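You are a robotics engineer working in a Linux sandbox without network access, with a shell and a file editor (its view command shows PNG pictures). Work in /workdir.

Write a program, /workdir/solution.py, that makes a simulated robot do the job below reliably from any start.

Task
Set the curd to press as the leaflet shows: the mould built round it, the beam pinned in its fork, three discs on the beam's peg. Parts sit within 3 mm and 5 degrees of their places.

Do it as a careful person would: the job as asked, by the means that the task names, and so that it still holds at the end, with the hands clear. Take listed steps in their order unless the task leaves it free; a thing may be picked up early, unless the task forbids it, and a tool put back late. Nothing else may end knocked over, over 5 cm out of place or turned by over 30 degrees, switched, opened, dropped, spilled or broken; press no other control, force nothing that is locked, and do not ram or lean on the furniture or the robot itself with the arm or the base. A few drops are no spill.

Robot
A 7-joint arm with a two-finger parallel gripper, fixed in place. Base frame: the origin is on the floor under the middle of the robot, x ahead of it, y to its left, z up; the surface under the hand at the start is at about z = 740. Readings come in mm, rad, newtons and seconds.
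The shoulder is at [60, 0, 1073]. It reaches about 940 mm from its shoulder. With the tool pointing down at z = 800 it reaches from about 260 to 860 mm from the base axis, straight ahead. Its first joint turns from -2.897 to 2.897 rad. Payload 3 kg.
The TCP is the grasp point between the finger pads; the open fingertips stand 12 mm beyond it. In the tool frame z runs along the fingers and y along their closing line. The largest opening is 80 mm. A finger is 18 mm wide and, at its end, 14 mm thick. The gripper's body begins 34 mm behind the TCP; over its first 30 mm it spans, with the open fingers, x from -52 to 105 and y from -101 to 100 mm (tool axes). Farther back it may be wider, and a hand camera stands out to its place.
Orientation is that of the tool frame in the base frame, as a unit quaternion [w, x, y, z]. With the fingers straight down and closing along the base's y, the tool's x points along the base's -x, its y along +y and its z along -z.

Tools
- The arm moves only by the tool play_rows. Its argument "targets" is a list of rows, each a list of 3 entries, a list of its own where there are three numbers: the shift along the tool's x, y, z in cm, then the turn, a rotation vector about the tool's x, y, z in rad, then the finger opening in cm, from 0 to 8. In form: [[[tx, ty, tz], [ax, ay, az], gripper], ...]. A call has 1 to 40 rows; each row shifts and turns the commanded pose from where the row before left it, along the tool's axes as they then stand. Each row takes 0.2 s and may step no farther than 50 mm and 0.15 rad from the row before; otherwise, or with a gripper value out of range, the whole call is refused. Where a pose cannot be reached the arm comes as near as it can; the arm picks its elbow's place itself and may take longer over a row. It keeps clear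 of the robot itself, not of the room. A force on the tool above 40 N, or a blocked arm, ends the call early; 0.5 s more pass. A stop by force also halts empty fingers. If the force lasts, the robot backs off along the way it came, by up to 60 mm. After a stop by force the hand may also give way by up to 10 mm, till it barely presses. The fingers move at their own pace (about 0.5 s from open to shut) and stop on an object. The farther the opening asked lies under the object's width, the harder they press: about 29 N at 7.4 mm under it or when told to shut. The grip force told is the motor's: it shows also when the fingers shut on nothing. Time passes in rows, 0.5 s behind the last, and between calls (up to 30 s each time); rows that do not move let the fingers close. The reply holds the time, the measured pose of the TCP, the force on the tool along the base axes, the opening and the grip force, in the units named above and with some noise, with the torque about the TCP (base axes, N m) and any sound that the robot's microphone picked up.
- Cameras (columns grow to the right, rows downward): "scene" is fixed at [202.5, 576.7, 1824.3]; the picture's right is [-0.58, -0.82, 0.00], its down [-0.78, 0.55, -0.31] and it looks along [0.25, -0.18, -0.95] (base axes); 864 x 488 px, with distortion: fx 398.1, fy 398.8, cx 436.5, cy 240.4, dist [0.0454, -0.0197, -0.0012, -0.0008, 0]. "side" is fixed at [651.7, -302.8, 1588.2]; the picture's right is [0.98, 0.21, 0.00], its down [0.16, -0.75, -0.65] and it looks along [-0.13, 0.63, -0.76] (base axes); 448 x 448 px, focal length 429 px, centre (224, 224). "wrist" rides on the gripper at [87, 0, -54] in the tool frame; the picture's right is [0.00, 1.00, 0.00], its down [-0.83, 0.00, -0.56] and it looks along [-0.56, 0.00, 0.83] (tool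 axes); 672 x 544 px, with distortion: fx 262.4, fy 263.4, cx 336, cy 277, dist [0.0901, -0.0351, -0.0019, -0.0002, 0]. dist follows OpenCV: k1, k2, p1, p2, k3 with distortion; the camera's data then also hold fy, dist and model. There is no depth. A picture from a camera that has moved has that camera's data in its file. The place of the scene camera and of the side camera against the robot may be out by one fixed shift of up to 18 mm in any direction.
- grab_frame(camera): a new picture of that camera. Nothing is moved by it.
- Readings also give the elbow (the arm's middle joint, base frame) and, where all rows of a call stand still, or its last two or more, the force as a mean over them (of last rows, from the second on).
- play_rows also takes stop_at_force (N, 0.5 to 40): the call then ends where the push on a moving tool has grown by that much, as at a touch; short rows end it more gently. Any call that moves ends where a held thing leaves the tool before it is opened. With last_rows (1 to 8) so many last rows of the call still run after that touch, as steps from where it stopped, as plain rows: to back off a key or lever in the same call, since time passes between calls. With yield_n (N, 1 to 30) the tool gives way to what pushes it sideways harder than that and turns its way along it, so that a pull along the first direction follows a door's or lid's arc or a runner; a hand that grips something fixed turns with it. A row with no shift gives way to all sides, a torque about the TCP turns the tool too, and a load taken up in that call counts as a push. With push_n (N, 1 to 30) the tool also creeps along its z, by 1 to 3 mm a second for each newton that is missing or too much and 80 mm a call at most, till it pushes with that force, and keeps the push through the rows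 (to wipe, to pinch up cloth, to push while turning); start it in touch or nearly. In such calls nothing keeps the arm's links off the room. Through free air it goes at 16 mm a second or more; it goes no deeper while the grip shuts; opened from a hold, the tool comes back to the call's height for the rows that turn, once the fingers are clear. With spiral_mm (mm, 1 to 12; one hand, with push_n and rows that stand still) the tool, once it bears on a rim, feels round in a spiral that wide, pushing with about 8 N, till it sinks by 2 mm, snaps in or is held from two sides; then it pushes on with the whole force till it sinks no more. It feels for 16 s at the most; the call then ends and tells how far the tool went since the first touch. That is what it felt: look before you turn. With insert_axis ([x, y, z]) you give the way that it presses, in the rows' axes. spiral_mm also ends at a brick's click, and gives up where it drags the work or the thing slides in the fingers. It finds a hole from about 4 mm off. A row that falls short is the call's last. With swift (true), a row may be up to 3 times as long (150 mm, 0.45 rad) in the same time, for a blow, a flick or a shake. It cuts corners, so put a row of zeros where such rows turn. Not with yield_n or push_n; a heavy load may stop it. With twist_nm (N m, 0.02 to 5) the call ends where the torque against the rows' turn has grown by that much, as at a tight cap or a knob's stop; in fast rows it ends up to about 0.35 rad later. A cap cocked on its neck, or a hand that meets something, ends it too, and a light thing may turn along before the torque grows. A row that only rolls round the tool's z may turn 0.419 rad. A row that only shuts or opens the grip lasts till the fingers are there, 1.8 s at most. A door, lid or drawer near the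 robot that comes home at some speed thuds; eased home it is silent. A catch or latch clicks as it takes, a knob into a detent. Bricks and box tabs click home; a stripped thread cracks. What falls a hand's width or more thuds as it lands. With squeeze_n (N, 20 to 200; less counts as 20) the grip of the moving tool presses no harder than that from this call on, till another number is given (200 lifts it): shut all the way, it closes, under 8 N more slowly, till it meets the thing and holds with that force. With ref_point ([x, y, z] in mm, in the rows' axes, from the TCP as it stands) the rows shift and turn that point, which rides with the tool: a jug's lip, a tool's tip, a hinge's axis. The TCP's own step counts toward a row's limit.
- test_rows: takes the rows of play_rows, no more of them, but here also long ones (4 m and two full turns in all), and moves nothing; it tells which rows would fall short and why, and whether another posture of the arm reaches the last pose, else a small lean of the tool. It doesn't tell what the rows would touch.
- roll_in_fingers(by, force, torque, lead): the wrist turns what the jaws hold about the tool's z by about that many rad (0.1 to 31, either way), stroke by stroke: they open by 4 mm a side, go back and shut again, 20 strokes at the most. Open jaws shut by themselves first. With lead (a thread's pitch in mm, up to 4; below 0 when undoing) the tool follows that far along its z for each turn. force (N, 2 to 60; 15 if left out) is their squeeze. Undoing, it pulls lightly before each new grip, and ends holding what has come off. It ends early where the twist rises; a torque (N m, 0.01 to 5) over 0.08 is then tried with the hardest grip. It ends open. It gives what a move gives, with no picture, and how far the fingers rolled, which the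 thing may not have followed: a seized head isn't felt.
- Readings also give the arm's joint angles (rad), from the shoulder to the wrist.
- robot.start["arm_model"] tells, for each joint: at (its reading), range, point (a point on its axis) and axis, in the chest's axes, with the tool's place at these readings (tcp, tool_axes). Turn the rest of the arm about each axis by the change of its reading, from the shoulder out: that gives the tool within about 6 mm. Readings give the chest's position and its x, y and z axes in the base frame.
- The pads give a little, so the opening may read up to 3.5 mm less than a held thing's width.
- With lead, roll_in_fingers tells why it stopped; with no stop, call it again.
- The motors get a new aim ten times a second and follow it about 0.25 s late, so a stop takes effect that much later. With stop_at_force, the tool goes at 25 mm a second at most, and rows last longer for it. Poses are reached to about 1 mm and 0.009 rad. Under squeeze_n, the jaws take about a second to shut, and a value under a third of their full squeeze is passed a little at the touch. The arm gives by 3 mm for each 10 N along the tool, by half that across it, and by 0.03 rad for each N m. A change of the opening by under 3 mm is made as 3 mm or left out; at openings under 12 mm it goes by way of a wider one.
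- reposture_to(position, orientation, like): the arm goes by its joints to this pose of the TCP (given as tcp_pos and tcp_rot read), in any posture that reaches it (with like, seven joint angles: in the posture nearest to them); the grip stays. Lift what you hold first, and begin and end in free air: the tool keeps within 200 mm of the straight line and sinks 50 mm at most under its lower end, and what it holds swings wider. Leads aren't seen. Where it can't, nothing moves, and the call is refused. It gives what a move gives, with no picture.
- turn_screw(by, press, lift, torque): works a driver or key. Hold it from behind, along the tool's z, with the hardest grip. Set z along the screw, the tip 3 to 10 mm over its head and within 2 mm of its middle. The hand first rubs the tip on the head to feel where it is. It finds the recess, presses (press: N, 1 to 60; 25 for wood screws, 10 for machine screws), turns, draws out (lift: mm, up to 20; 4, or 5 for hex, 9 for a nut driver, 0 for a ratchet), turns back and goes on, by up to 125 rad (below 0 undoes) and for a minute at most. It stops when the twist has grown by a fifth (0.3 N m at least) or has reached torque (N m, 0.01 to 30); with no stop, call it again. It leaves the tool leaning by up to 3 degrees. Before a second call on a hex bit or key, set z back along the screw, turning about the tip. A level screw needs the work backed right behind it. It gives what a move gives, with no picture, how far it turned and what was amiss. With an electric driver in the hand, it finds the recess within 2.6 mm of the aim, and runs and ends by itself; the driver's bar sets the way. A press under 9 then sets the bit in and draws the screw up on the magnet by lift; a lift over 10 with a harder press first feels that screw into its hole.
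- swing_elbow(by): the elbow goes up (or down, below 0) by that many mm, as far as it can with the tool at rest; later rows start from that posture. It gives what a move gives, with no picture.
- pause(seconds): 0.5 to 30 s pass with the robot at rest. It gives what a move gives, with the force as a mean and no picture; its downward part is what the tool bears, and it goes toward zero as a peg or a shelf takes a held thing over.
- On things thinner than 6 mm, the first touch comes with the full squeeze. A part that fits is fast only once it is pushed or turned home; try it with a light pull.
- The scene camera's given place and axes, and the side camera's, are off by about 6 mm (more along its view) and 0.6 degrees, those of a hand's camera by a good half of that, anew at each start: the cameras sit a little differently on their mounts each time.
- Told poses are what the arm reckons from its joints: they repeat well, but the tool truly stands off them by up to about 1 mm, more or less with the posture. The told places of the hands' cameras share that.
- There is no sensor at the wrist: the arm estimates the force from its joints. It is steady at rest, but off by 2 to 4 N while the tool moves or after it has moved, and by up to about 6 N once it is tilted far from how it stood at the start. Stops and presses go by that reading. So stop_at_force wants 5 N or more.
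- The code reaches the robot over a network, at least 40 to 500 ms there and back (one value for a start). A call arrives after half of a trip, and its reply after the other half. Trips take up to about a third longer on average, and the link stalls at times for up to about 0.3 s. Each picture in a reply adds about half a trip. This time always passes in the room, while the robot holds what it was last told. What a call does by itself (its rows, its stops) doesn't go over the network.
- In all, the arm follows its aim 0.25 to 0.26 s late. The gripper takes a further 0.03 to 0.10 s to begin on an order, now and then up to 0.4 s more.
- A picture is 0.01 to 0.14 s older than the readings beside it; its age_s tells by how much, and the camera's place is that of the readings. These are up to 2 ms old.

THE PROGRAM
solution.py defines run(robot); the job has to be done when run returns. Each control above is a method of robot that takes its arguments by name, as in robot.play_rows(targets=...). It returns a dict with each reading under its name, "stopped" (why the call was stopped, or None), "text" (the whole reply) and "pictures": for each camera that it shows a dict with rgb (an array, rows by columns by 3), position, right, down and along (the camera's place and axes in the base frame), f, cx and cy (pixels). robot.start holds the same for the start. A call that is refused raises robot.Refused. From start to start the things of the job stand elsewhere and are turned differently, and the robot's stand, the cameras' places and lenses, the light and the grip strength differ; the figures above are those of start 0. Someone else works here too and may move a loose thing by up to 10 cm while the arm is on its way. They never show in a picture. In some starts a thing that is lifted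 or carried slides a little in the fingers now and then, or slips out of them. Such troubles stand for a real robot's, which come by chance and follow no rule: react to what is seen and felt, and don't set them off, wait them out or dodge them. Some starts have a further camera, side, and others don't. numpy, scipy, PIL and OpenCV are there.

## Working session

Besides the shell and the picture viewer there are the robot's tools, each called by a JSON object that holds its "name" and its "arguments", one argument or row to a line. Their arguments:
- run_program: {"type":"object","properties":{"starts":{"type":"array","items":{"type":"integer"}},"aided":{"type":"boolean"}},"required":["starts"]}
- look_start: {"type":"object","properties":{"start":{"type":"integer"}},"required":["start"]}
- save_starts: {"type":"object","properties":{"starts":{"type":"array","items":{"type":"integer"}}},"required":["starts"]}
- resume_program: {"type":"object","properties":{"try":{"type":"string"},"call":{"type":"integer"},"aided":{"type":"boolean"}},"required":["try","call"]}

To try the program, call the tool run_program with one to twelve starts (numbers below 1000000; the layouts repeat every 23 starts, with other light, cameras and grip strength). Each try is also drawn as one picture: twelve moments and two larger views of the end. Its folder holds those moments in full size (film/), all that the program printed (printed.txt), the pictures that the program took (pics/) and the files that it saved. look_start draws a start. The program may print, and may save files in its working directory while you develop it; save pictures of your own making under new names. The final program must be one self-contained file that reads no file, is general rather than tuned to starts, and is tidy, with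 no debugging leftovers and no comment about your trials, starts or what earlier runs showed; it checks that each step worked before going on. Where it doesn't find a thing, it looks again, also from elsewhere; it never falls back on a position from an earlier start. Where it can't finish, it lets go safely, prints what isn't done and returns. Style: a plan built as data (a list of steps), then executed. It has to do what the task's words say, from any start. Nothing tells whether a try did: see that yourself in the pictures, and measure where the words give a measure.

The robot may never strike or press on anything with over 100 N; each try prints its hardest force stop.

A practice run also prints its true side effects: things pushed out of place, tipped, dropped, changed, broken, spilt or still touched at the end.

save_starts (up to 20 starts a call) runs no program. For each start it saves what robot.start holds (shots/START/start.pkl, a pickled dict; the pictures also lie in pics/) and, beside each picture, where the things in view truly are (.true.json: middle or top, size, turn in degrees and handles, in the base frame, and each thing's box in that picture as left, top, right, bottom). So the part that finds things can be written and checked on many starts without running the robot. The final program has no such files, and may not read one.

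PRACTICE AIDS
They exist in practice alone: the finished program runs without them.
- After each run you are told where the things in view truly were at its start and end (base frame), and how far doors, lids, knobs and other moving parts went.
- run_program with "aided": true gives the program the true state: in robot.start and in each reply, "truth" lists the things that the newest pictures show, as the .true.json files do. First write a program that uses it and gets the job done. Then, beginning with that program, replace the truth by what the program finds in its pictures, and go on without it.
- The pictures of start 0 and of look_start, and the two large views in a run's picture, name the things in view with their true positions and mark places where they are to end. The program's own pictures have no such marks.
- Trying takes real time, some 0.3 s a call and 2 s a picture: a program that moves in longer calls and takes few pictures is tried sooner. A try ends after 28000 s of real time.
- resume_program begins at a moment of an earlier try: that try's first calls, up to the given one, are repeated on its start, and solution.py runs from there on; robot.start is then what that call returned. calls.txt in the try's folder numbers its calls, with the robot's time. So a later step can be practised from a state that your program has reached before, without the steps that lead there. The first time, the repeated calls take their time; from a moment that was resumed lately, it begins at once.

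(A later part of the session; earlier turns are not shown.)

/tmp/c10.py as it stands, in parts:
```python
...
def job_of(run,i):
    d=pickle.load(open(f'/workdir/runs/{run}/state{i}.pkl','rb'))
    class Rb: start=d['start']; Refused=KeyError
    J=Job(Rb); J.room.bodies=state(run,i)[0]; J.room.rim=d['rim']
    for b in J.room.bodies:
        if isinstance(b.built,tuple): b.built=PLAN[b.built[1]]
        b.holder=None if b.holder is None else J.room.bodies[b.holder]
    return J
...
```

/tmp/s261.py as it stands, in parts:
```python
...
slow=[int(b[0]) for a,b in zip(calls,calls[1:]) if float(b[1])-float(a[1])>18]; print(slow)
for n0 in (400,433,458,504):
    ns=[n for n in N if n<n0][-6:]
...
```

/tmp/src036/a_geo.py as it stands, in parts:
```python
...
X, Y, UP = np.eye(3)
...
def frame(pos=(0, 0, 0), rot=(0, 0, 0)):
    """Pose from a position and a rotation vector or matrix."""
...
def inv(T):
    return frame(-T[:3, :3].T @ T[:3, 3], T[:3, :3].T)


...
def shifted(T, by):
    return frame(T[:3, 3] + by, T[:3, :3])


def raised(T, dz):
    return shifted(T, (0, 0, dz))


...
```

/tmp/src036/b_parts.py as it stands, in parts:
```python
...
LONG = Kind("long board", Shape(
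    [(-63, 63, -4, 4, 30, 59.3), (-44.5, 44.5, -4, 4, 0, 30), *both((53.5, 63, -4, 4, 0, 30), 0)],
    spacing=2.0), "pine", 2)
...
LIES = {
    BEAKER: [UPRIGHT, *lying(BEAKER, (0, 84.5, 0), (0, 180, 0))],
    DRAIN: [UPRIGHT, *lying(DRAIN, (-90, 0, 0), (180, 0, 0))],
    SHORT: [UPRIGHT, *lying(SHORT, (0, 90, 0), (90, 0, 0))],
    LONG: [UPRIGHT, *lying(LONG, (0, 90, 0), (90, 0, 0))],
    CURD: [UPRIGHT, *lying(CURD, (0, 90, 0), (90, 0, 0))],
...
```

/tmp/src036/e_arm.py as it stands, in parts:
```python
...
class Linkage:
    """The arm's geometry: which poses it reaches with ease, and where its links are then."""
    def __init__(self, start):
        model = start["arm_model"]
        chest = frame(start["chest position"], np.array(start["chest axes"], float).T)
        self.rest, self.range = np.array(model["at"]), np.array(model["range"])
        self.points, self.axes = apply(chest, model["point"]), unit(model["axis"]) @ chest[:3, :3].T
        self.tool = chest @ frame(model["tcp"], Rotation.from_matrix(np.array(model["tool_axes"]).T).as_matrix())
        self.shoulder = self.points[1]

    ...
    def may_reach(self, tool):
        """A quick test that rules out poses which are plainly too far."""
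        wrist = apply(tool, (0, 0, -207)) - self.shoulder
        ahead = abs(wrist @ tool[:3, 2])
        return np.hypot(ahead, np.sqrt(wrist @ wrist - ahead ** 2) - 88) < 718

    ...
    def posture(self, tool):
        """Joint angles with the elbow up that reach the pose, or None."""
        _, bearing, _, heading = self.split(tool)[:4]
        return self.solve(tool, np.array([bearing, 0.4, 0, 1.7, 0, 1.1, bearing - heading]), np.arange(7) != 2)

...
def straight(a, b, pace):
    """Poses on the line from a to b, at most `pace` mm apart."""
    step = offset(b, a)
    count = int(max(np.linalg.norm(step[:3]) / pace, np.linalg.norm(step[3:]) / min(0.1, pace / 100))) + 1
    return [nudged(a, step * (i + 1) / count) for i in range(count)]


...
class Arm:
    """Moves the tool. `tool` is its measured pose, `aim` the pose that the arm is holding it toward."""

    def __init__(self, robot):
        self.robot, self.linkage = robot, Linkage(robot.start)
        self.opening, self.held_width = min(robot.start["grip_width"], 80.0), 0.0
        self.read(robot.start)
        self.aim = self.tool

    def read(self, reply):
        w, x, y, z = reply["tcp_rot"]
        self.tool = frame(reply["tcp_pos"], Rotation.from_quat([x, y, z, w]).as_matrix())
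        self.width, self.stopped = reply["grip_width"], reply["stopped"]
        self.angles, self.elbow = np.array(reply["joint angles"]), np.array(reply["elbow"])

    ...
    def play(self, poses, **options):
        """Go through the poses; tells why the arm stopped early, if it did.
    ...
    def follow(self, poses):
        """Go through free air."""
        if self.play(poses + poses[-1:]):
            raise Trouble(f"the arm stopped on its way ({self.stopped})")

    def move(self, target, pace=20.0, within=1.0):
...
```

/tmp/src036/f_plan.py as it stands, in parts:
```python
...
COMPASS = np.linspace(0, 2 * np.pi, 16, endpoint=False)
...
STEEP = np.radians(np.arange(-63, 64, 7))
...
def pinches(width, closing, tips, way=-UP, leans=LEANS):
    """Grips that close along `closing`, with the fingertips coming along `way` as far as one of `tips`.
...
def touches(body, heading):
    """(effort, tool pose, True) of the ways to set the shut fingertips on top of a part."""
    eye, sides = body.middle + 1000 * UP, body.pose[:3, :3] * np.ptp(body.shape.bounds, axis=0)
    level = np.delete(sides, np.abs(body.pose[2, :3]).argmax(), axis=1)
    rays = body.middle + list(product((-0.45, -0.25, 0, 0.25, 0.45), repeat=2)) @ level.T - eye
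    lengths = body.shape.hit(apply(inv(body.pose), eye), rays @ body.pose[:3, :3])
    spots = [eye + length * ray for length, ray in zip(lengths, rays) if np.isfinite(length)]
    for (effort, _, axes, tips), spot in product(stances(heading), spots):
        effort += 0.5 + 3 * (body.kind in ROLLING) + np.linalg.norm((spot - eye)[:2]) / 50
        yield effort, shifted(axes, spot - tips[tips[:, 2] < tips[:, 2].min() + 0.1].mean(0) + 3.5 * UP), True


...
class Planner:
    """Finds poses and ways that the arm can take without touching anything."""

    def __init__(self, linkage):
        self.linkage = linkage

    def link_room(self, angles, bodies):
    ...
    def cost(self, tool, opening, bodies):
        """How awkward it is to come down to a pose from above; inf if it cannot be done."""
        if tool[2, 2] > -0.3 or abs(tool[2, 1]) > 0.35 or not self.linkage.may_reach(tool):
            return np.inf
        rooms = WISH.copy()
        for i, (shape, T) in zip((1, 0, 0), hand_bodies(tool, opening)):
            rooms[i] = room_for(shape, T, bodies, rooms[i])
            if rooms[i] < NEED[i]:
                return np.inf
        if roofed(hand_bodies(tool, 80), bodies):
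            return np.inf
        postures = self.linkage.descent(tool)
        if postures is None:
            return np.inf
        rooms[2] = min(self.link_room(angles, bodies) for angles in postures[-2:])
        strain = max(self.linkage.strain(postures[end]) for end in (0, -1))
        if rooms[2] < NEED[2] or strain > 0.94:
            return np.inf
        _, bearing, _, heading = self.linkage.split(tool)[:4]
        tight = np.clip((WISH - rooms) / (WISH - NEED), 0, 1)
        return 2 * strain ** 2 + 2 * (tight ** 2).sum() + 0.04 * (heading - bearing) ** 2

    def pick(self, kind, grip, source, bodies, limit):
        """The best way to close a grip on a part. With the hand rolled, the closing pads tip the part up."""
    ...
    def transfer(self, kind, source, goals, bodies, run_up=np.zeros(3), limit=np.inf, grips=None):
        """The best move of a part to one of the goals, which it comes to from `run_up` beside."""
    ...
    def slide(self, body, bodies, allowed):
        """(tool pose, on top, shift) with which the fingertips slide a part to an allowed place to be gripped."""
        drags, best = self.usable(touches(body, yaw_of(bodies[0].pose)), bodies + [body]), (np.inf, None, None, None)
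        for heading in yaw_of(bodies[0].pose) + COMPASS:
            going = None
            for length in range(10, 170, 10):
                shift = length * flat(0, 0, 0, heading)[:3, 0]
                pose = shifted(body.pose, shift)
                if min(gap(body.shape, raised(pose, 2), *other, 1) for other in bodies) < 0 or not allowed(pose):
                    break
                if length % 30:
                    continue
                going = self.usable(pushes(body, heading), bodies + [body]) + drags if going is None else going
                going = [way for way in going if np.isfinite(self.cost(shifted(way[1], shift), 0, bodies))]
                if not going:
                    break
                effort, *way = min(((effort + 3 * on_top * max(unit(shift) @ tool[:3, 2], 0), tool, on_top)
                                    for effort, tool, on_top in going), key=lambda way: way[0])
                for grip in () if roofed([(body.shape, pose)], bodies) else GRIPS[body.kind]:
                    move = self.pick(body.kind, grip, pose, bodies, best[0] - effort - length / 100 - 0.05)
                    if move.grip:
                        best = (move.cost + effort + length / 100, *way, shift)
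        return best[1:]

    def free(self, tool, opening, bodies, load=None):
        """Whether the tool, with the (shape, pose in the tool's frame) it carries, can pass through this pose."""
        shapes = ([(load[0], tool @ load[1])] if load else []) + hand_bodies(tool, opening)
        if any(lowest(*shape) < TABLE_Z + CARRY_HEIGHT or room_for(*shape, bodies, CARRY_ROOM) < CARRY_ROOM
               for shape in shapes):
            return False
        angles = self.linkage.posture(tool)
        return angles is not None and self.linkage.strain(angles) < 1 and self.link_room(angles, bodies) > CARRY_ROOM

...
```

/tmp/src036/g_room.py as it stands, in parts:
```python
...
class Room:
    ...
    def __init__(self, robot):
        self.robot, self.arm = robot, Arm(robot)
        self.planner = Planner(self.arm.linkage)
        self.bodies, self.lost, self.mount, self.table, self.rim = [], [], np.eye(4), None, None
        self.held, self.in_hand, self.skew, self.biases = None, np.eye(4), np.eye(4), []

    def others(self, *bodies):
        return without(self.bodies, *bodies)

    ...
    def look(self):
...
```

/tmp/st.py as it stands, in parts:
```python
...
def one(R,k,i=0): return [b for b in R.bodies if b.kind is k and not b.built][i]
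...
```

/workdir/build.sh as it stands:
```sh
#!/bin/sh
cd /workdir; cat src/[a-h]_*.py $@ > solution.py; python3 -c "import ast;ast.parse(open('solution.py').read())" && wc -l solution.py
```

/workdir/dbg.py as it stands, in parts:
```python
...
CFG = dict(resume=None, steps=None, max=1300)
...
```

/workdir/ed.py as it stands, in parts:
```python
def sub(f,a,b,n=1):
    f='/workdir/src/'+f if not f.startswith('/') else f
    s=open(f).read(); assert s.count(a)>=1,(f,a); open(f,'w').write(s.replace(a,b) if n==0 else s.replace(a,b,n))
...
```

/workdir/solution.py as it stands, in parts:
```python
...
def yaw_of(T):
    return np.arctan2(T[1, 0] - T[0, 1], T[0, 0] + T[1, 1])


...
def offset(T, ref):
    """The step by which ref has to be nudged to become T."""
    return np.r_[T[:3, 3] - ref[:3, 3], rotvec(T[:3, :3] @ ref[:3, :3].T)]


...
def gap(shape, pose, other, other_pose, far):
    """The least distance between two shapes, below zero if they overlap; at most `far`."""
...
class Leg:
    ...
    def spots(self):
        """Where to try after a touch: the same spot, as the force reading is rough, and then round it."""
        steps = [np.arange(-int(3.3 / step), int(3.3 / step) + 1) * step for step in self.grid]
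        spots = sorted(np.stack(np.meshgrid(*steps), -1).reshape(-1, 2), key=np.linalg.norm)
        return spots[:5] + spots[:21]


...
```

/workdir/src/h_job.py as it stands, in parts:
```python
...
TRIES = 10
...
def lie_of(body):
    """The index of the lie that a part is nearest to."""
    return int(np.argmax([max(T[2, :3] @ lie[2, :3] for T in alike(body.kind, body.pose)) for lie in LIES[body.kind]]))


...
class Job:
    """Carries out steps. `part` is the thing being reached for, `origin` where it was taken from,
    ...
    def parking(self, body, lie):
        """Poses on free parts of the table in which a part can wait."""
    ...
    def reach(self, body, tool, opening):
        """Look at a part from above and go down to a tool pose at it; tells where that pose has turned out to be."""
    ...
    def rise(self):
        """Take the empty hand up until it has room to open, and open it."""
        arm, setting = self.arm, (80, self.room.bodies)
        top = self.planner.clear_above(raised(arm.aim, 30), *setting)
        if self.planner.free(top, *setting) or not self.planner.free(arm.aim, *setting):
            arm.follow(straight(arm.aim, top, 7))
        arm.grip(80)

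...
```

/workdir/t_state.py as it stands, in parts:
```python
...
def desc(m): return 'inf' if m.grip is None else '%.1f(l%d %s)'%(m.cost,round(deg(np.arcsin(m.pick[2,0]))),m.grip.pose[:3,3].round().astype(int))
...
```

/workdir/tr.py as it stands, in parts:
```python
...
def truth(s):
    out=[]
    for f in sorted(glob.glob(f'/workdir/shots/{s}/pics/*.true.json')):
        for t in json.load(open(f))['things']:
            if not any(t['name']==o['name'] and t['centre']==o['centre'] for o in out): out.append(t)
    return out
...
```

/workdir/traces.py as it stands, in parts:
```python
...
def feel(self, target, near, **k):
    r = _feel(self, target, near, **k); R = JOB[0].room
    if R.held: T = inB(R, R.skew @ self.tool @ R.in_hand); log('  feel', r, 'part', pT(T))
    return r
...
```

```bash
cd /workdir; grep -v TRUTH runs/038_start261/log.txt | cut -c1-250 | head -50; grep -h -A26 "<slide \[" runs/0[0-3]*/log.txt | grep -v "TRUTH\|# Q\|picture\|measure" | cut -c1-200 | grep "<slide\|force': \(14\|8\|5.0\)" | head -60
```

```text
STEP 6 long board onto the near slots after call 0
 direct none
 >detour long board 
 <detour long board none None
 >slide long board
 >slide long board  
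 <slide [290.5 504.2 779.5 yaw 22.5 tilt 14.3] top True [-63.63 -63.65   0.  ]
   #1 t1109 play 3  -> [212.9 483.6 961.2] F[-2.5 -4.5 -2. ] w0.0 g28 
   #2 t1113 play 17  -> [290.6 504.3 861.2] F[-0.3 -0.9 -2. ] w0.0 g27 
   # Q [ 1.45  0.33 -0.3   2.33 -0.26  0.33  1.03] planned [ 1.13  0.32  0.    2.31 -0.49  0.37  1.19]
   #3 t1114 play 2  -> [290.5 504.2 861.3] F[-0.4 -0.9 -2. ] w0.0 g27 
   # Q [ 1.45  0.33 -0.3   2.33 -0.26  0.34  1.03] planned [ 1.13  0.32  0.    2.31 -0.49  0.37  1.19]
   #4 picture 1
 >measure long board 
 <measure [314.0 551.0 758.0 yaw 45.0 tilt 90.0] ev 0.88
   #5 t1116 play 4  -> [290.4 503.2 801.6] F[-2.  -2.2 -0.2] w0.0 g26 
   # Q [ 1.44  0.48 -0.28  2.3  -0.26  0.21  1.05] planned [ 1.11  0.47  0.    2.27 -0.66  0.27  1.35]
   #6 picture 2
 >measure long board 
 <measure [314.0 551.0 757.8 yaw 45.0 tilt 90.0] ev 0.92
   #7 t1117 play 2  -> [290.9 502.4 795.3] F[-2.4 -1.5  0.2] w0.0 g27 
   # Q [ 1.43  0.5  -0.27  2.3  -0.25  0.19  1.04] planned [ 1.1   0.49  0.    2.26 -0.68  0.26  1.36]
   #8 t1118 play 5 {'stop_at_force': 7.0} -> [290.4 502.5 781.4] F[-4.4 -3.4  0.4] w0.0 g26 
   # Q [ 1.43  0.54 -0.27  2.29 -0.25  0.16  1.05] planned [ 1.1   0.52  0.    2.25 -0.73  0.24  1.4 ]
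   #9 t1121 play 11 {'stop_at_force': 5.0} -> [290.2 502.7 776.4] F[-4.4 -2.4 -2.4] w0.0 g28 stopped in row 10: F 
   # Q [ 1.42  0.55 -0.27  2.29 -0.25  0.15  1.05] planned [ 1.09  0.54  0.    2.24 -0.75  0.23  1.42]
   #10 t1122 play 2  -> [290.3 502.7 776.1] F[-4.7 -4.2  4.1] w0.0 g26 
   # Q [ 1.42  0.55 -0.27  2.28 -0.25  0.15  1.05] planned [ 1.09  0.54  0.    2.24 -0.75  0.23  1.42]
   #11 t1123 play 23 {'stop_at_force': 14} -> [290.3 502.6 776.3] F[-2.7 -2.4 -1.4] w0.0 g27 stopped in row 3: F 
   # Q [ 1.44  0.55 -0.28  2.29 -0.25  0.14  1.06] planned [ 1.09  0.54  0.    2.24 -0.79  0.22  1.45]
   #12 t1128 play 23  -> [289.6 501.7 926.3] F[-0.8 -2.6 -2.3] w0.0 g26 
   #13 t1130 play 3  -> [289.5 501.7 926.3] F[-0.8 -2.6 -2.3] w80.0 g0 
 >find long board  
   #14 t1139 play 40  -> [401.5 605.6 944.3] F[-0.8 -3.9 -1. ] w80.0 g0 
   #15 t1140 play 1  -> [401.6 605.6 944.6] F[-0.8 -3.9 -1.1] w80.0 g0 
   #16 picture 3
   #17 t1143 play 15  -> [398.  527.2 961.6] F[-2.3 -1.5 -0.7] w80.0 g0 
   #18 picture 4
   #19 t1147 play 14  -> [366.4 475.5 961.5] F[-0.1 -2.6 -2.4] w80.0 g0 
   #20 picture 5
   #21 t1151 play 14  -> [305.7 474.2 961.2] F[-2.2 -2.6  0.4] w80.0 g0 
   #22 picture 6
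   #23 t1154 play 12  -> [277.4 506.1 960.7] F[-1.  -3.9  0.2] w80.0 g0 
   #24 picture 7
   #25 t1157 play 13  -> [238.1 560.7 944.1] F[-1.6 -3.6 -1.7] w80.0 g0 
   # Q [ 1.58  0.29 -0.3   2.05 -0.02  0.82  1.61] planned [ 1.28  0.28  0.    2.05 -0.14  0.82  1.69]
   #26 picture 8
 >fallen long board 
 <fallen 0.96 [314.3 551.0 757.4 yaw -134.6 tilt 89.6]
 <find True [314.3 551.0 757.4 yaw -134.6 tilt 89.6]
 <slide [484.2 742.5 800.5 yaw 112.5 tilt 43.0] top True [ 63.63 -63.65   0.  ]
   #96 t277 play 11 {'stop_at_force': 5.0} -> [484.6 744.1 799.9] F[0.4 0.9 3.3] w0.0 g20 stopped in row 8: F 
   #98 t283 play 23 {'stop_at_force': 14} -> [549.  682.1 799.9] F[-1.6  4.  11.5] w0.0 g21 
 <slide [388.3 357.4 777.0 yaw 0.0 tilt 0.0] top True [-30.    -0.02   0.  ]
   #41 t115 play 11 {'stop_at_force': 5.0} -> [388.4 357.7 774.5] F[0.1 0.8 0. ] w0.0 g31 stopped in row 9: F 
   #43 t118 play 8 {'stop_at_force': 14} -> [362.7 359.4 774. ] F[ 5.8  0.7 14.4] w0.0 g31 
 <slide [605.7 479.7 781.4 yaw -135.0 tilt 14.3] top True [ 63.68 -63.6    0.  ]
   #368 t814 play 11 {'stop_at_force': 5.0} -> [605.7 479.7 780.3] F[-0.8  1.  -0.1] w0.0 g31 stopped in row 8: F 
   #370 t820 play 23 {'stop_at_force': 14} -> [669.3 416.5 772.7] F[ 0.3  1.7 -0.8] w0.0 g31 
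 <slide [599.8 488.7 778.8 yaw 141.8 tilt 9.6] top True [ 55.45 -22.92   0.  ]
   #396 t902 play 11 {'stop_at_force': 5.0} -> [600.5 490.3 774.5] F[0.7 2.3 0.8] w0.0 g31 stopped in row 11: F 
   #398 t904 play 16 {'stop_at_force': 14} -> [609.  487.1 776. ] F[0.1 1.2 2.3] w0.0 g31 stopped in row 4: F 
 <slide [603.3 481.2 780.7 yaw 141.8 tilt 9.6] top True [ 55.45 -22.92   0.  ]
   #426 t987 play 11 {'stop_at_force': 5.0} -> [602.7 481.8 775.6] F[ 0.3  0.4 -0.9] w0.0 g31 stopped in row 11: F 
   #428 t990 play 16 {'stop_at_force': 14} -> [610.7 479.2 776.6] F[-0.3  1.1  0.8] w0.0 g31 stopped in row 4: F 
 <slide [518.9 490.7 757.7 yaw 135.0 tilt 21.5] top False [-21.22  21.21   0.  ]
   #211 t550 play 8 {'stop_at_force': 8} -> [498.4 511.9 757.4] F[-0.4 -2.6  0. ] w0.0 g18 
 <slide [199.0 300.4 775.4 yaw -45.0 tilt 6.4] top False [63.62 63.66  0.  ]
   #235 t631 play 23 {'stop_at_force': 8} -> [262.5 364.2 775.1] F[-1.7 -0.4  1.1] w0.0 g27 
 <slide [554.8 615.7 771.5 yaw -135.0 tilt 19.1] top True [ 63.61 -63.67   0.  ]
   #67 t206 play 10 {'stop_at_force': 5.0} -> [555.7 615.5 767.2] F[1.  0.6 0.6] w0.0 g0 stopped in row 10: F 
   #69 t213 play 23 {'stop_at_force': 14} -> [620.3 551.6 767.1] F[0.4 1.2 8.8] w0.0 g0 
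 <slide [484.8 741.5 800.4 yaw 112.5 tilt 43.0] top True [ 63.59 -63.69   0.  ]
   #62 t177 play 10 {'stop_at_force': 5.0} -> [485.2 742.5 799.2] F[-1.3  0.  -0.3] w0.0 g21 stopped in row 8: F 
   #64 t183 play 23 {'stop_at_force': 14} -> [551.  679.  798.9] F[0.5 1.4 9.8] w0.0 g21 
 <slide [484.9 740.8 800.3 yaw 112.4 tilt 43.0] top True [ 84.7  -85.01   0.  ]
   #86 t255 play 10 {'stop_at_force': 5.0} -> [485.5 742.8 798.1] F[-1.3 -0.5  5.5] w0.0 g26 stopped in row 7: F 
   #88 t263 play 31 {'stop_at_force': 14} -> [568.5 660.7 798.1] F[-6.2  3.7 14.9] w0.0 g26 
 <slide [450.1 740.6 827.9 yaw 0.0 tilt 19.1] top True [-83.15 -34.44   0.  ]
 <slide [580.2 595.5 771.6 yaw -157.4 tilt 19.1] top True [ 42.47 -42.38   0.  ]
   #40 t108 play 10 {'stop_at_force': 5.0} -> [580.4 595.1 768.5] F[ 0.7 -1.7  3.3] w0.0 g32 stopped in row 10: F 
   #42 t112 play 15 {'stop_at_force': 14} -> [622.1 554.9 768.3] F[-2.7  0.4 12.5] w0.0 g32 
 <slide [554.4 616.4 771.6 yaw -135.0 tilt 19.1] top True [ 63.64 -63.64   0.  ]
   #96 t269 play 10 {'stop_at_force': 5.0} -> [554.2 617.4 767.9] F[ 0.  -1.1 -1.4] w0.0 g26 stopped in row 10: F 
   #98 t276 play 23 {'stop_at_force': 14} -> [620.1 554.2 767.6] F[-2.  -2.7 10.6] w0.0 g26 
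 <slide [277.1 786.0 766.0 yaw 22.5 tilt 21.5] top True [-90.   0.   0.]
   #340 t774 play 11 {'stop_at_force': 5.0} -> [276.8 787.  762.6] F[ 1.5 -1.4  3.6] w0.0 g19 stopped in row 11: F 
   #342 t780 play 23 {'stop_at_force': 14} -> [186.5 787.7 762.1] F[ 2.8 -4.5 11.5] w0.0 g19 
 <slide [241.8 815.6 772.8 yaw -96.8 tilt 19.2] top True [-60.     0.11   0.  ]
   #42 t119 play 10 {'stop_at_force': 5.0} -> [244.8 819.6 769.7] F[-0.3  1.4 -1.3] w0.0 g24 stopped in row 10: F 
   #44 t124 play 16 {'stop_at_force': 14} -> [184.6 821.5 769.5] F[2.4 2.  9.7] w0.0 g25 
 <slide [580.0 594.3 771.6 yaw -157.5 tilt 19.1] top True [ 42.41 -42.44   0.  ]
   #42 t112 play 10 {'stop_at_force': 5.0} -> [581.3 594.9 768.1] F[-3.4 -2.4  7.8] w0.0 g31 stopped in row 10: F 
   #44 t117 play 15 {'stop_at_force': 14} -> [623.9 553.2 768.2] F[-2.7  2.9 11.5] w0.0 g30 
 <slide [290.5 504.2 779.5 yaw 22.5 tilt 14.3] top True [-63.63 -63.65   0.  ]
   #9 t1121 play 11 {'stop_at_force': 5.0} -> [290.2 502.7 776.4] F[-4.4 -2.4 -2.4] w0.0 g28 stopped in row 10: F 
   #11 t1123 play 23 {'stop_at_force': 14} -> [290.3 502.6 776.3] F[-2.7 -2.4 -1.4] w0.0 g27 stopped in row 3: F 
```

```bash
cd /workdir && cat > /tmp/cfg4.py <<'E'
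CFG['resume']=('/workdir/runs/036_start261/state6.pkl',6); CFG['steps']=7; TRIES=1
def attempt(self, step):
    room, arm = self.room, self.arm
    body=[b for b in room.bodies if b.kind is LONG and not b.built][0]
    tool=frame((290.533,504.227,779.518),Rotation.from_matrix([[-0.89508624,-0.38286307,0.22855304],[-0.37096078,0.9238051,0.09472184],[-0.24740396,0.,-0.96891242]]).as_matrix())
    shift=np.array([-63.63,-63.65,0])
    start = self.reach(body, raised(tool, 2), 0)
    arm.feel(raised(start, -10), 0, force=5.0)
    touch=arm.tool
    for depth in (3.5,7):
        start = raised(touch, -depth); arm.play([start]*3)
        for T in straight(start, shifted(start, shift*0.2), 1.5):
            if arm.play([T]*2): break
        room.look()
        arm.play([raised(arm.tool,8)]*2+[raised(touch,8)]*2); room.look()
    self.rise(); room.look()
Job.attempt=attempt
E
./build.sh dbg.py traces.py /tmp/cfg4.py
```

```text
2369 solution.py
```

{"name": "resume_program", "arguments": {
  "try": "036_start261",
  "call": 432,
  "aided": true
}}

```text
start 261: the program ran to its end; ended at 1116 s after 31 calls; force stops 3, the hardest at 57 N; side effects: none; picture: runs/039_start261/film.png
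truly, at the start (base frame, mm): whey beaker middle [667.0, 493.0, 762.0], turned -85.0 degrees; drain board middle [379.0, 726.0, 752.0], turned 125.0 degrees; short mould board middle [178.0, 615.0, 779.0], turned 34.0 degrees; short mould board middle [156.0, 646.0, 779.0], turned 34.0 degrees; curd bundle middle [526.0, 365.0, 762.0], turned 53.0 degrees; long mould board middle [135.0, 678.0, 776.0], turned 34.0 degrees; long mould board middle [113.0, 709.0, 776.0], turned 34.0 degrees; pressing board middle [823.0, 398.0, 755.0], turned 19.0 degrees; pressing peg middle [482.0, 210.0, 761.0], turned 174.0 degrees; press beam middle [312.0, 316.0, 774.0], turned -44.0 degrees; hinge pin middle [604.0, 139.0, 762.0], turned -54.0 degrees; iron disc middle [639.0, 326.0, 746.0], turned -78.0 degrees; iron disc middle [759.0, 124.0, 746.0], turned -176.0 degrees; iron disc middle [658.0, 66.0, 746.0], turned 157.0 degrees
truly, at the end (base frame, mm): whey beaker middle [362.0, 397.0, 768.0], turned -82.0 degrees; drain board middle [420.0, 456.0, 808.0], turned -45.0 degrees; short mould board middle [463.0, 430.0, 835.0], turned 45.0 degrees; short mould board middle [394.0, 498.0, 835.0], turned 45.0 degrees; curd bundle middle [428.0, 465.0, 831.0], turned 135.0 degrees; long mould board middle [335.0, 529.0, 758.0], turned 45.0 degrees; long mould board middle [451.0, 487.0, 839.0], turned 135.0 degrees; pressing board middle [823.0, 398.0, 755.0], turned 19.0 degrees; pressing peg middle [482.0, 210.0, 761.0], turned 174.0 degrees; press beam middle [312.0, 316.0, 774.0], turned -44.0 degrees; hinge pin middle [604.0, 139.0, 762.0], turned -54.0 degrees; iron disc middle [639.0, 326.0, 746.0], turned -78.0 degrees; iron disc middle [759.0, 124.0, 746.0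], turned -176.0 degrees; iron disc middle [658.0, 66.0, 746.0], turned 157.0 degrees; board rack middle [146.0, 662.0, 750.0], turned 34.0 degrees
STOPPED 6 it does not come to sit right []
```

```bash
cd /workdir; grep -v "# Q" runs/039_start261/log.txt | grep -v "TRUTH" | cut -c1-170 | sed -n 10,50p
```

```text
 >measure long board 
 <measure [313.7 550.7 757.8 yaw 45.2 tilt 90.0] ev 0.93
   #7 t1087 play 2  -> [290.3 502.5 795.1] F[-2.4 -2.8  0.5] w0.0 g27 
   #8 t1088 play 5 {'stop_at_force': 7.0} -> [290.2 502.8 781.5] F[ 0.6 -4.7  0.5] w0.0 g27 
   #9 t1091 play 11 {'stop_at_force': 5.0} -> [290.  503.  776.2] F[-3.8 -3.   1.3] w0.0 g27 stopped in row 8: F 
   #10 t1092 play 3  -> [290. 503. 776.] F[-4.1 -5.2  7.8] w0.0 g27 
   #11 t1093 play 2  -> [290. 503. 776.] F[-3.2 -6.1 16.3] w0.0 g27 
   #12 t1094 play 2  -> [290.  502.9 776. ] F[ 1.1 -2.1 21.1] w0.0 g27 
   #13 t1095 play 2  -> [289.9 502.8 776.1] F[ 8.3  2.9 25.5] w0.0 g26 
   #14 t1096 play 2  -> [289.8 502.7 776.1] F[17.3  9.7 30.6] w0.0 g27 
   #15 t1097 play 2  -> [289.7 502.6 776.7] F[-1.1 -2.  -2.5] w0.0 g0 stopped in row 2: F passed its limit at 48 N (the readings are from after the stop); cp is now the m
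   #16 picture 3
   #17 t1098 play 4  -> [290.  502.8 784. ] F[-3.  -3.1 -1.2] w0.0 g0 {'stops so far': '1, the hardest at 48 N'}
   #18 picture 4
   #19 t1100 play 3  -> [288.9 503.5 776.4] F[-2.  -1.8 -2. ] w0.0 g0 stopped in row 2: F passed its limit at 57 N (the readings are from after the stop); cp is now the m
   #20 t1100 play 2  -> [288.9 503.7 776.1] F[-3.5 -2.6 13.9] w0.0 g1 {'stops so far': '2, the hardest at 57 N'}
   #21 t1102 play 2  -> [288.8 503.6 776.1] F[-2.2 -2.1 27.8] w0.0 g1 {'stops so far': '2, the hardest at 57 N'}
   #22 t1103 play 2  -> [288.8 503.8 776.3] F[-4.2 -6.2  9.2] w0.2 g1 stopped in row 2: F passed its limit at 43 N (the readings are from after the stop); cp is now the m
   #23 picture 5
   #24 t1104 play 4  -> [290.3 503.1 783.1] F[-2.7 -2.9 -1.3] w0.0 g0 {'stops so far': '3, the hardest at 57 N'}
   #25 picture 6
   #26 t1110 play 27  -> [290.4 502.5 963.3] F[-1.3 -2.9 -2.1] w0.0 g0 {'stops so far': '3, the hardest at 57 N'}
   #27 t1112 play 3  -> [290.4 502.5 963.4] F[-1.3 -2.8 -2.1] w80.0 g0 {'stops so far': '3, the hardest at 57 N'}
   #28 picture 7
   #29 t1113 play 3  -> [290.4 502.5 963.4] F[-1.2 -2.8 -2. ] w80.0 g0 {'stops so far': '3, the hardest at 57 N'}
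   #30 t1115 play 6  -> [290.3 502.8 993.3] F[-1.5 -1.6 -3.6] w80.0 g0 {'stops so far': '3, the hardest at 57 N'}
   #31 t1116 play 3  -> [290.3 502.8 993.2] F[-1.5 -1.7 -3.6] w80.0 g0 {'stops so far': '3, the hardest at 57 N'}
STOPPED it does not come to sit right []
```

```bash
cd /workdir && python3 - <<'E'
s=open('/tmp/cfg4.py').read()
a=s.index('    for depth in'); b=s.index('    self.rise()')
s=s[:a]+'''    for push in (10,18):
        arm.play([arm.aim]*6, push_n=push); arm.aim=arm.tool
        for k in range(3):
            stop=arm.play(straight(arm.aim, shifted(arm.aim, shift*0.14), 0.7), push_n=push); arm.aim=arm.tool; room.look()
            if stop: break
        arm.play([raised(arm.tool,8)]*2+[raised(touch,8)]*2); room.look()
        if np.linalg.norm(room.robot.truth and [np.subtract(t['centre'][:2],(336,530)) for t in (room.robot.truth['things'] if isinstance(room.robot.truth,dict) else room.robot.truth) if t['name'].startswith('long') and t['centre'][2]<790])>8: break
        arm.feel(raised(touch, -5), 0, force=5.0)
'''+s[b:]
open('/tmp/cfg4.py','w').write(s)
E
./build.sh dbg.py traces.py /tmp/cfg4.py
```

```text
2371 solution.py
```

{"name": "resume_program", "arguments": {
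  "try": "036_start261",
  "call": 432,
  "aided": true
}}

```text
start 261: the program ran to its end; ended at 1140 s after 35 calls; force stops 1, the hardest at 80 N; side effects: none; picture: runs/040_start261/film.png
truly, at the start (base frame, mm): whey beaker middle [667.0, 493.0, 762.0], turned -85.0 degrees; drain board middle [379.0, 726.0, 752.0], turned 125.0 degrees; short mould board middle [178.0, 615.0, 779.0], turned 34.0 degrees; short mould board middle [156.0, 646.0, 779.0], turned 34.0 degrees; curd bundle middle [526.0, 365.0, 762.0], turned 53.0 degrees; long mould board middle [135.0, 678.0, 776.0], turned 34.0 degrees; long mould board middle [113.0, 709.0, 776.0], turned 34.0 degrees; pressing board middle [823.0, 398.0, 755.0], turned 19.0 degrees; pressing peg middle [482.0, 210.0, 761.0], turned 174.0 degrees; press beam middle [312.0, 316.0, 774.0], turned -44.0 degrees; hinge pin middle [604.0, 139.0, 762.0], turned -54.0 degrees; iron disc middle [639.0, 326.0, 746.0], turned -78.0 degrees; iron disc middle [759.0, 124.0, 746.0], turned -176.0 degrees; iron disc middle [658.0, 66.0, 746.0], turned 157.0 degrees
truly, at the end (base frame, mm): whey beaker middle [362.0, 397.0, 768.0], turned -82.0 degrees; drain board middle [420.0, 456.0, 808.0], turned -45.0 degrees; short mould board middle [463.0, 430.0, 835.0], turned 45.0 degrees; short mould board middle [394.0, 498.0, 835.0], turned 45.0 degrees; curd bundle middle [428.0, 465.0, 831.0], turned 135.0 degrees; long mould board middle [335.0, 529.0, 758.0], turned 45.0 degrees; long mould board middle [451.0, 487.0, 839.0], turned 135.0 degrees; pressing board middle [823.0, 398.0, 755.0], turned 19.0 degrees; pressing peg middle [482.0, 210.0, 761.0], turned 174.0 degrees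; press beam middle [312.0, 316.0, 774.0], turned -44.0 degrees; hinge pin middle [604.0, 139.0, 762.0], turned -54.0 degrees; iron disc middle [639.0, 326.0, 746.0], turned -78.0 degrees; iron disc middle [759.0, 124.0, 746.0], turned -176.0 degrees; iron disc middle [658.0, 66.0, 746.0], turned 157.0 degrees; board rack middle [146.0, 662.0, 750.0], turned 34.0 degrees
STOPPED 6 it does not come to sit right []
```

```bash
cd /workdir; grep -v "# Q" runs/040_start261/log.txt | grep -v "TRUTH [^l]" | cut -c1-170 | sed -n 12,50p
```

```text
   #7 t1087 play 2  -> [290.4 502.4 795.3] F[-2.5 -3.   0.5] w0.0 g27 
   #8 t1088 play 5 {'stop_at_force': 7.0} -> [290.3 502.3 781.4] F[ 0.2 -4.3  0.1] w0.0 g27 
   #9 t1090 play 10 {'stop_at_force': 5.0} -> [290.  502.  776.1] F[-3.1 -2.2  0.6] w0.0 g27 stopped in row 7: F 
   #10 t1092 play 6 {'push_n': 10} -> [290.1 502.1 775.9] F[-3.7 -5.4  9.7] w0.0 g27 
   #11 t1097 play 19 {'push_n': 10} -> [284.8 497.5 775.8] F[ 4.5  1.4 15.9] w0.0 g27 
   #12 picture 3
   #13 t1101 play 19 {'push_n': 10} -> [277.2 488.  773.8] F[ 4.5 -0.4 10.8] w0.0 g26 
   #14 picture 4
   #15 t1106 play 19 {'push_n': 10} -> [269.  479.8 768.3] F[ 4.1  4.2 11.7] w0.0 g27 
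   #16 picture 5
   #17 t1107 play 4  -> [287.6 498.7 778. ] F[-2.7 -2.8 -1.6] w0.0 g27 
   #18 picture 6
   #19 t1109 play 9 {'stop_at_force': 5.0} -> [287.9 500.2 776.2] F[-3.1 -2.1 -0.4] w0.0 g27 stopped in row 6: F 
   #20 t1111 play 6 {'push_n': 18} -> [288.  500.5 776. ] F[-6.4 -9.  15.4] w0.0 g27 
   #21 t1116 play 19 {'push_n': 18} -> [287.7 500.1 776.1] F[12.3  8.8 21.3] w0.0 g27 
   #22 picture 7
   #23 t1120 play 19 {'push_n': 18} -> [282.5 494.1 775.7] F[19.  14.6 24.8] w0.0 g27 
   #24 picture 8
   #25 t1124 play 19 {'push_n': 18} -> [268.5 478.  768.3] F[-5.5 -9.4  9.4] w0.0 g0 stopped in row 18: F passed its limit at 80 N (the readings are from after the stop);
   #26 picture 9
   #27 t1126 play 4  -> [290.3 502.5 784.1] F[-2.8 -3.9 -1.5] w0.0 g0 {'stops so far': '1, the hardest at 80 N'}
   #28 picture 10
   #29 t1129 play 14 {'stop_at_force': 5.0} -> [290.2 502.8 776.9] F[-1.8 -1.4 -0.6] w0.0 g0 stopped in row 10: F 
   #30 t1134 play 23  -> [290.  501.5 926. ] F[-3.3 -2.4 -1.2] w0.0 g0 {'stops so far': '1, the hardest at 80 N'}
   #31 t1136 play 3  -> [290.  501.5 926. ] F[-3.3 -2.4 -1.1] w80.0 g0 {'stops so far': '1, the hardest at 80 N'}
   #32 picture 11
   #33 t1137 play 3  -> [290.1 501.5 926. ] F[-3.3 -2.4 -1.1] w80.0 g0 {'stops so far': '1, the hardest at 80 N'}
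   #34 t1139 play 6  -> [290.6 502.  955.8] F[-1.2 -1.3 -1.3] w80.0 g0 {'stops so far': '1, the hardest at 80 N'}
   #35 t1140 play 3  -> [290.5 502.  955.7] F[-1.3 -1.3 -1.2] w80.0 g0 {'stops so far': '1, the hardest at 80 N'}
STOPPED it does not come to sit right []
```

```bash
cd /workdir && cat > /tmp/e.py <<'E'
from ed import *
sub('f_plan.py', '''    """(effort, tool pose, True) of the ways to set the shut fingertips on top of a part."""
''', '''    """(effort, tool pose, True) of the ways to set the shut fingertips on top of a part.
    Low spots are better: pressed on its high side, a leaning part tips or wedges itself."""
''')
sub('f_plan.py', '''    spots = [eye + length * ray for length, ray in zip(lengths, rays) if np.isfinite(length)]
''', '''    spots = np.array([eye + length * ray for length, ray in zip(lengths, rays) if np.isfinite(length)])
''')
sub('f_plan.py', '''np.linalg.norm((spot - eye)[:2]) / 50
''', '''np.linalg.norm((spot - eye)[:2]) / 50
        effort += (spot[2] - spots[:, 2].min()) / 4
''')
sub('f_plan.py', '''    def __init__(self, linkage):
        self.linkage = linkage
''', '''    def __init__(self, linkage, knocks):
        self.linkage, self.knocks = linkage, knocks

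    def risky(self, tool):
        """Whether the arm has run into something unforeseen at a pose like this, or straight above it."""
        steps = (offset(tool, T) for T in self.knocks)
        return any(max(np.linalg.norm(step[:2]), step[2], 150 * np.linalg.norm(step[3:])) < 30 for step in steps)
''')
sub('f_plan.py', '''not self.linkage.may_reach(tool):''', '''not self.linkage.may_reach(tool) or self.risky(tool):''')
sub('f_plan.py', '''        angles = self.linkage.posture(tool)
        return angles is not None and self.linkage.strain''', '''        angles = None if self.risky(tool) else self.linkage.posture(tool)
        return angles is not None and self.linkage.strain''')
sub('f_plan.py', '''        for heading in yaw_of(bodies[0].pose) + COMPASS:
            going = None
''', '''        snug = min(gap(body.shape, raised(body.pose, 2), *other, 0) for other in bodies) - 0.3
        for heading in yaw_of(bodies[0].pose) + COMPASS:
            going = None
''')
sub('f_plan.py', '''*other, 1) for other in bodies) < 0 or not''', '''*other, 0) for other in bodies) < snug or not''')
sub('g_room.py', '''Planner(self.arm.linkage)''', '''Planner(self.arm.linkage, self.arm.knocks)''')
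sub('e_arm.py', '''    """Moves the tool. `tool` is its measured pose, `aim` the pose that the arm is holding it toward."""
''', '''    """Moves the tool. `tool` is its measured pose, `aim` the pose that the arm is holding it toward,
    and `knocks` are the poses at which it was stopped in what should have been free air."""
''')
sub('e_arm.py', '''self.robot, self.linkage = robot, Linkage(robot.start)''', '''self.robot, self.linkage, self.knocks = robot, Linkage(robot.start), []''')
sub('e_arm.py', '''        if self.play(poses + poses[-1:]):
''', '''        if self.play(poses + poses[-1:]):
            self.knocks.append(self.tool)
''')
E
PYTHONPATH=. python3 /tmp/e.py && ./build.sh && awk 'length>120' solution.py; grep -h -o "the arm stopped on its way.\{0,120\}" runs/0[23]*/log.txt | sed 's/row [0-9]*/row/; s/[0-9]* N/N/' | sort | uniq -c | sort -rn | head; grep -h -o "stopped in row [0-9]*: [^F].\{0,100\}" runs/0[23]*/log.txt | sed 's/row [0-9]*/row/' | sort | uniq -c | sort -rn | head
sed -i 's/(400,433,458,504)/(320,)/' /tmp/s261.py; sed -i '/^B=R.bodies/,$d' /tmp/s261.py; echo 'tool,top,sh=P.slide(d,R.others(d),lambda T:R.on_table(T[:3,3],40)); print((inv(R.bodies[0].pose)@tool).round(2))' >> /tmp/s261.py; ./py /tmp/s261.py
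```

```text
2221 solution.py
      2 the arm stopped on its way (stopped in row: the arm was blocked (hand on something outside); the commanded pose is now the measured one)
      2 the arm stopped on its way (stopped in row: the arm was blocked (forearm on something outside); the commanded pose is now the measured one)
      1 the arm stopped on its way (stopped in r']
      1 the arm stopped on its way (stopped in r', '3:the arm does not reach its aim', '3:the arm does not reach its aim', '3:the arm does not reach its a
      1 the arm stopped on its way (stopped in r', '13:there is no way to grip the disc', '13:there is no way to grip the disc', '13:there is no way to gr
      1 the arm stopped on its way (stopped in r', '13:slid 0/4', '13:the disc does not go in', '13:the disc does not go in', '13:the disc does not go in'
     33 stopped in row: the held thing left the tool; cp is now the measured one
      2 stopped in row: the arm was blocked (hand on something outside); the commanded pose is now the measured one)
      2 stopped in row: the arm was blocked (hand on something outside); cp is now the measured one
      2 stopped in row: the arm was blocked (forearm on something outside); the commanded pose is now the measured one)
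      2 stopped in row: the arm was blocked (forearm on something outside); cp is now the measured one
[37, 61, 320, 359, 384, 400, 405, 433, 458, 483, 499, 504, 529, 546, 551, 577]
[308, 310, 312, 314, 317, 319] 0.9 [[-0.0, 0.24, 0.97, -141.08], [-1.0, 0.0, -0.0, -15.36], [-0.0, -0.97, 0.24, 17.38]]
gap [('press', np.float64(0.2))]
shoulder in B [  68.54220777 -588.04164752  333.45747254]
(array([[  0.90040026,   0.39326522,   0.18606942, 279.21591305],
       [  0.35822224,  -0.91285362,   0.19589561, 525.93754318],
       [  0.24689308,  -0.10973026,  -0.96280999, 781.16365162],
       [  0.        ,   0.        ,   0.        ,   1.        ]]), True, array([-63.62723468, -63.65198353,   0.        ])) 17.98468565940857
60 [60, 28]
[[   0.38    0.92   -0.01 -147.87]
 [   0.89   -0.37    0.27  -61.27]
 [   0.25   -0.11   -0.96   40.95]
 [   0.      0.      0.      1.  ]]
```

```bash
cd /workdir && cat > /tmp/cfg3.py <<'E'
CFG['resume']=('/workdir/runs/036_start261/state6.pkl',6); CFG['steps']=7; TRIES=5
E
./build.sh dbg.py traces.py /tmp/cfg3.py
```

```text
2363 solution.py
```

{"name": "resume_program", "arguments": {
  "try": "036_start261",
  "call": 358,
  "aided": true
}}

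```text
start 261: the program ran to its end; ended at 1240 s after 132 calls; force stops 0; side effects: none; picture: runs/041_start261/film.png
truly, at the start (base frame, mm): whey beaker middle [667.0, 493.0, 762.0], turned -85.0 degrees; drain board middle [379.0, 726.0, 752.0], turned 125.0 degrees; short mould board middle [178.0, 615.0, 779.0], turned 34.0 degrees; short mould board middle [156.0, 646.0, 779.0], turned 34.0 degrees; curd bundle middle [526.0, 365.0, 762.0], turned 53.0 degrees; long mould board middle [135.0, 678.0, 776.0], turned 34.0 degrees; long mould board middle [113.0, 709.0, 776.0], turned 34.0 degrees; pressing board middle [823.0, 398.0, 755.0], turned 19.0 degrees; pressing peg middle [482.0, 210.0, 761.0], turned 174.0 degrees; press beam middle [312.0, 316.0, 774.0], turned -44.0 degrees; hinge pin middle [604.0, 139.0, 762.0], turned -54.0 degrees; iron disc middle [639.0, 326.0, 746.0], turned -78.0 degrees; iron disc middle [759.0, 124.0, 746.0], turned -176.0 degrees; iron disc middle [658.0, 66.0, 746.0], turned 157.0 degrees
truly, at the end (base frame, mm): whey beaker middle [362.0, 397.0, 768.0], turned -82.0 degrees; drain board middle [420.0, 456.0, 808.0], turned -45.0 degrees; short mould board middle [463.0, 430.0, 835.0], turned 45.0 degrees; short mould board middle [394.0, 498.0, 835.0], turned 45.0 degrees; curd bundle middle [428.0, 465.0, 831.0], turned 135.0 degrees; long mould board middle [324.0, 518.0, 764.0], turned 45.0 degrees; long mould board middle [451.0, 487.0, 839.0], turned 135.0 degrees; pressing board middle [823.0, 398.0, 755.0], turned 19.0 degrees; pressing peg middle [482.0, 210.0, 761.0], turned 174.0 degrees; press beam middle [312.0, 316.0, 774.0], turned -44.0 degrees; hinge pin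 middle [604.0, 139.0, 762.0], turned -54.0 degrees; iron disc middle [639.0, 326.0, 746.0], turned -78.0 degrees; iron disc middle [759.0, 124.0, 746.0], turned -176.0 degrees; iron disc middle [658.0, 66.0, 746.0], turned 157.0 degrees; board rack middle [146.0, 662.0, 750.0], turned 34.0 degrees
STOPPED 6 it does not come to sit right []
```

```bash
cd /workdir; grep -v "# Q" runs/041_start261/log.txt | grep -v "TRUTH [^l]" | grep "stop_at\|<slide\|<fallen\|TROUBLE\|TRUTH\|direct\|<measure" | cut -c1-170
```

```text
 direct none
 <slide [279.2 525.9 781.2 yaw -109.6 tilt 15.7] top True [-63.63 -63.65   0.  ]
 <measure [318.1 552.4 757.7 yaw -134.8 tilt 75.9] ev 0.98
 <measure [318.1 552.3 757.7 yaw -134.7 tilt 75.9] ev 0.93
   #8 t855 play 5 {'stop_at_force': 7.0} -> [281.4 524.9 783.2] F[-2.  -3.6 -0.7] w0.0 g28 
   #9 t857 play 11 {'stop_at_force': 5.0} -> [281.3 524.4 778.4] F[-3.5 -0.8  0.7] w0.0 g29 stopped in row 8: F 
   #11 t860 play 23 {'stop_at_force': 14} -> [272.8 516.4 778.2] F[ 0.8 -1.5 -1.7] w0.0 g29 stopped in row 6: F 
 <fallen 0.93 [308.0 543.5 757.4 yaw 45.2 tilt 78.1]
 direct none
 <slide [278.2 493.4 780.1 yaw -135.0 tilt 12.7] top True [-42.42 -42.43   0.  ]
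 <measure [308.5 543.7 757.5 yaw 45.7 tilt 78.1] ev 0.95
 <measure [308.4 543.6 757.5 yaw 45.6 tilt 78.1] ev 0.88
   #33 t930 play 5 {'stop_at_force': 7.0} -> [278.8 493.6 782.2] F[-0.3 -1.3  0. ] w0.0 g28 
   #34 t932 play 10 {'stop_at_force': 5.0} -> [278.9 493.6 777.9] F[-2.3 -2.6  1.2] w0.0 g27 stopped in row 8: F 
   #36 t934 play 15 {'stop_at_force': 14} -> [278.4 493.5 777.8] F[-2.9 -1.3 -0.4] w0.0 g28 stopped in row 3: F 
 <fallen 0.91 [304.0 539.7 757.5 yaw -134.8 tilt 79.1]
 direct none
 <slide [261.2 509.7 778.9 yaw -157.5 tilt 6.4] top True [-42.42 -42.43   0.  ]
 <measure [304.1 539.8 757.5 yaw -134.6 tilt 79.1] ev 0.93
 <measure [304.0 539.8 757.6 yaw -134.6 tilt 79.0] ev 0.93
   #58 t1008 play 5 {'stop_at_force': 7.0} -> [261.7 510.1 781.2] F[-0.8 -2.7  0.4] w0.0 g27 
   #59 t1010 play 10 {'stop_at_force': 5.0} -> [261.2 510.2 776. ] F[-2.8 -2.9  0. ] w0.0 g27 stopped in row 8: F 
   #61 t1012 play 15 {'stop_at_force': 14} -> [260.8 509.7 776. ] F[-2.9 -2.7 -0.5] w0.0 g27 stopped in row 3: F 
 <fallen 0.91 [303.1 538.9 757.4 yaw -134.6 tilt 78.2]
 direct none
 <slide [260.5 508.8 779.1 yaw -157.5 tilt 6.4] top True [-21.21 -21.22   0.  ]
 <measure [303.2 538.9 757.5 yaw -134.9 tilt 78.1] ev 0.98
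 <measure [303.1 539.1 757.6 yaw -135.0 tilt 78.1] ev 0.92
   #84 t1087 play 5 {'stop_at_force': 7.0} -> [260.5 508.7 781.9] F[-2.  -3.1  0. ] w0.0 g27 
   #85 t1089 play 11 {'stop_at_force': 5.0} -> [260.4 508.7 776.5] F[-0.4 -3.7 -0.2] w0.0 g28 stopped in row 7: F 
   #87 t1091 play 8 {'stop_at_force': 14} -> [259.6 508.2 776.6] F[-3.3 -2.2 -1. ] w0.0 g28 stopped in row 4: F 
 <fallen 0.92 [303.1 538.6 757.4 yaw -134.7 tilt 78.2]
 direct none
 <slide [260.4 508.6 778.9 yaw -157.5 tilt 6.4] top True [-21.21 -21.22   0.  ]
 <measure [303.3 539.1 757.5 yaw -134.7 tilt 78.2] ev 0.98
 <measure [303.2 539.2 757.7 yaw -134.7 tilt 78.1] ev 0.94
   #110 t1166 play 5 {'stop_at_force': 7.0} -> [260.8 509.  781.4] F[-2.6 -2.2 -0.8] w0.0 g28 
   #111 t1168 play 11 {'stop_at_force': 5.0} -> [260.1 509.1 776.1] F[-2.7 -0.4  1.3] w0.0 g28 stopped in row 8: F 
   #113 t1171 play 8 {'stop_at_force': 14} -> [260.  509.  776.2] F[-3.7 -2.6 -0.4] w0.0 g28 stopped in row 4: F 
 <fallen 0.92 [303.3 538.8 757.5 yaw 45.2 tilt 78.4]
```

```bash
cd /workdir && cat > /tmp/r3.py <<'E'
import sys; sys.path.insert(0,'/tmp')
from st import *
for run,i in (('036_start261',6),('041_start261',14)):
    J=job_of(run,i); R=J.room; P=J.planner; d=one(R,LONG); B=R.bodies[0].pose
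    print((inv(B)@d.pose).round(2)[:3].tolist(), lie_of(d))
    for x in (-56,-48,-40,-30):
      for z in (-2.4,0):
        G=pinches(59.3,UP,[(s*x,z,29.65,2) for s in (1,-1)],-Y,STEEP)
        ms=[P.pick(LONG,g,d.pose,R.others(d),np.inf) for g in G]; ms=[m for m in ms if m.grip]
        print(x,z,len(ms),[desc(m) for m in ms][:4], ms and desc(P.transfer(LONG,d.pose,J.parking(d,LIES[LONG][2])+J.parking(d,LIES[LONG][1])+J.parking(d,LIES[LONG][0]),R.others(d),grips=G)))
E
./py /tmp/r3.py
```

```text
[[-0.0, 0.24, 0.97, -141.08], [-1.0, 0.0, -0.0, -15.36], [-0.0, -0.97, 0.24, 17.38]] 2
-56 -2.4 0 [] []
-56 0 0 [] []
-48 -2.4 0 [] []
-48 0 0 [] []
-40 -2.4 0 [] []
-40 0 0 [] []
-30 -2.4 0 [] []
-30 0 0 [] []
[[0.0, -0.2, 0.98, -139.87], [1.0, -0.0, -0.0, -35.15], [0.0, 0.98, 0.2, 17.28]] 2
-56 -2.4 9 ['4.9(l0 r6 [-56  10  30])', '4.0(l7 r6 [-56  11  30])', '4.6(l14 r6 [-56  12  30])', '5.4(l21 r6 [-56  12  30])'] 4.4(l-21 r6 [-56  12  30])
-56 0 10 ['4.2(l0 r6 [-56  12  30])', '4.1(l7 r6 [-56  13  30])', '4.6(l14 r6 [-56  14  30])', '5.5(l21 r6 [-56  15  30])'] 3.4(l-7 r6 [-56  13  30])
-48 -2.4 10 ['5.4(l0 r6 [-48  10  30])', '4.1(l7 r6 [-48  11  30])', '4.5(l14 r6 [-48  12  30])', '5.4(l21 r6 [-48  12  30])'] 4.3(l-21 r6 [-48  12  30])
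-48 0 10 ['4.7(l0 r6 [-48  12  30])', '4.1(l7 r6 [-48  13  30])', '4.6(l14 r6 [-48  14  30])', '5.4(l21 r6 [-48  15  30])'] 3.5(l-7 r6 [-48  13  30])
-40 -2.4 4 ['4.8(l7 r6 [-40  11  30])', '5.5(l14 r6 [-40  12  30])', '5.0(l-14 r6 [-40  12  30])', '4.5(l-7 r6 [-40  11  30])'] 5.3(l-7 r6 [-40  11  30])
-40 0 4 ['4.8(l7 r6 [-40  13  30])', '5.6(l14 r6 [-40  14  30])', '4.7(l-14 r6 [-40  14  30])', '4.5(l-7 r6 [-40  13  30])'] 4.5(l-7 r6 [-40  13  30])
-30 -2.4 0 [] []
-30 0 0 [] []
```

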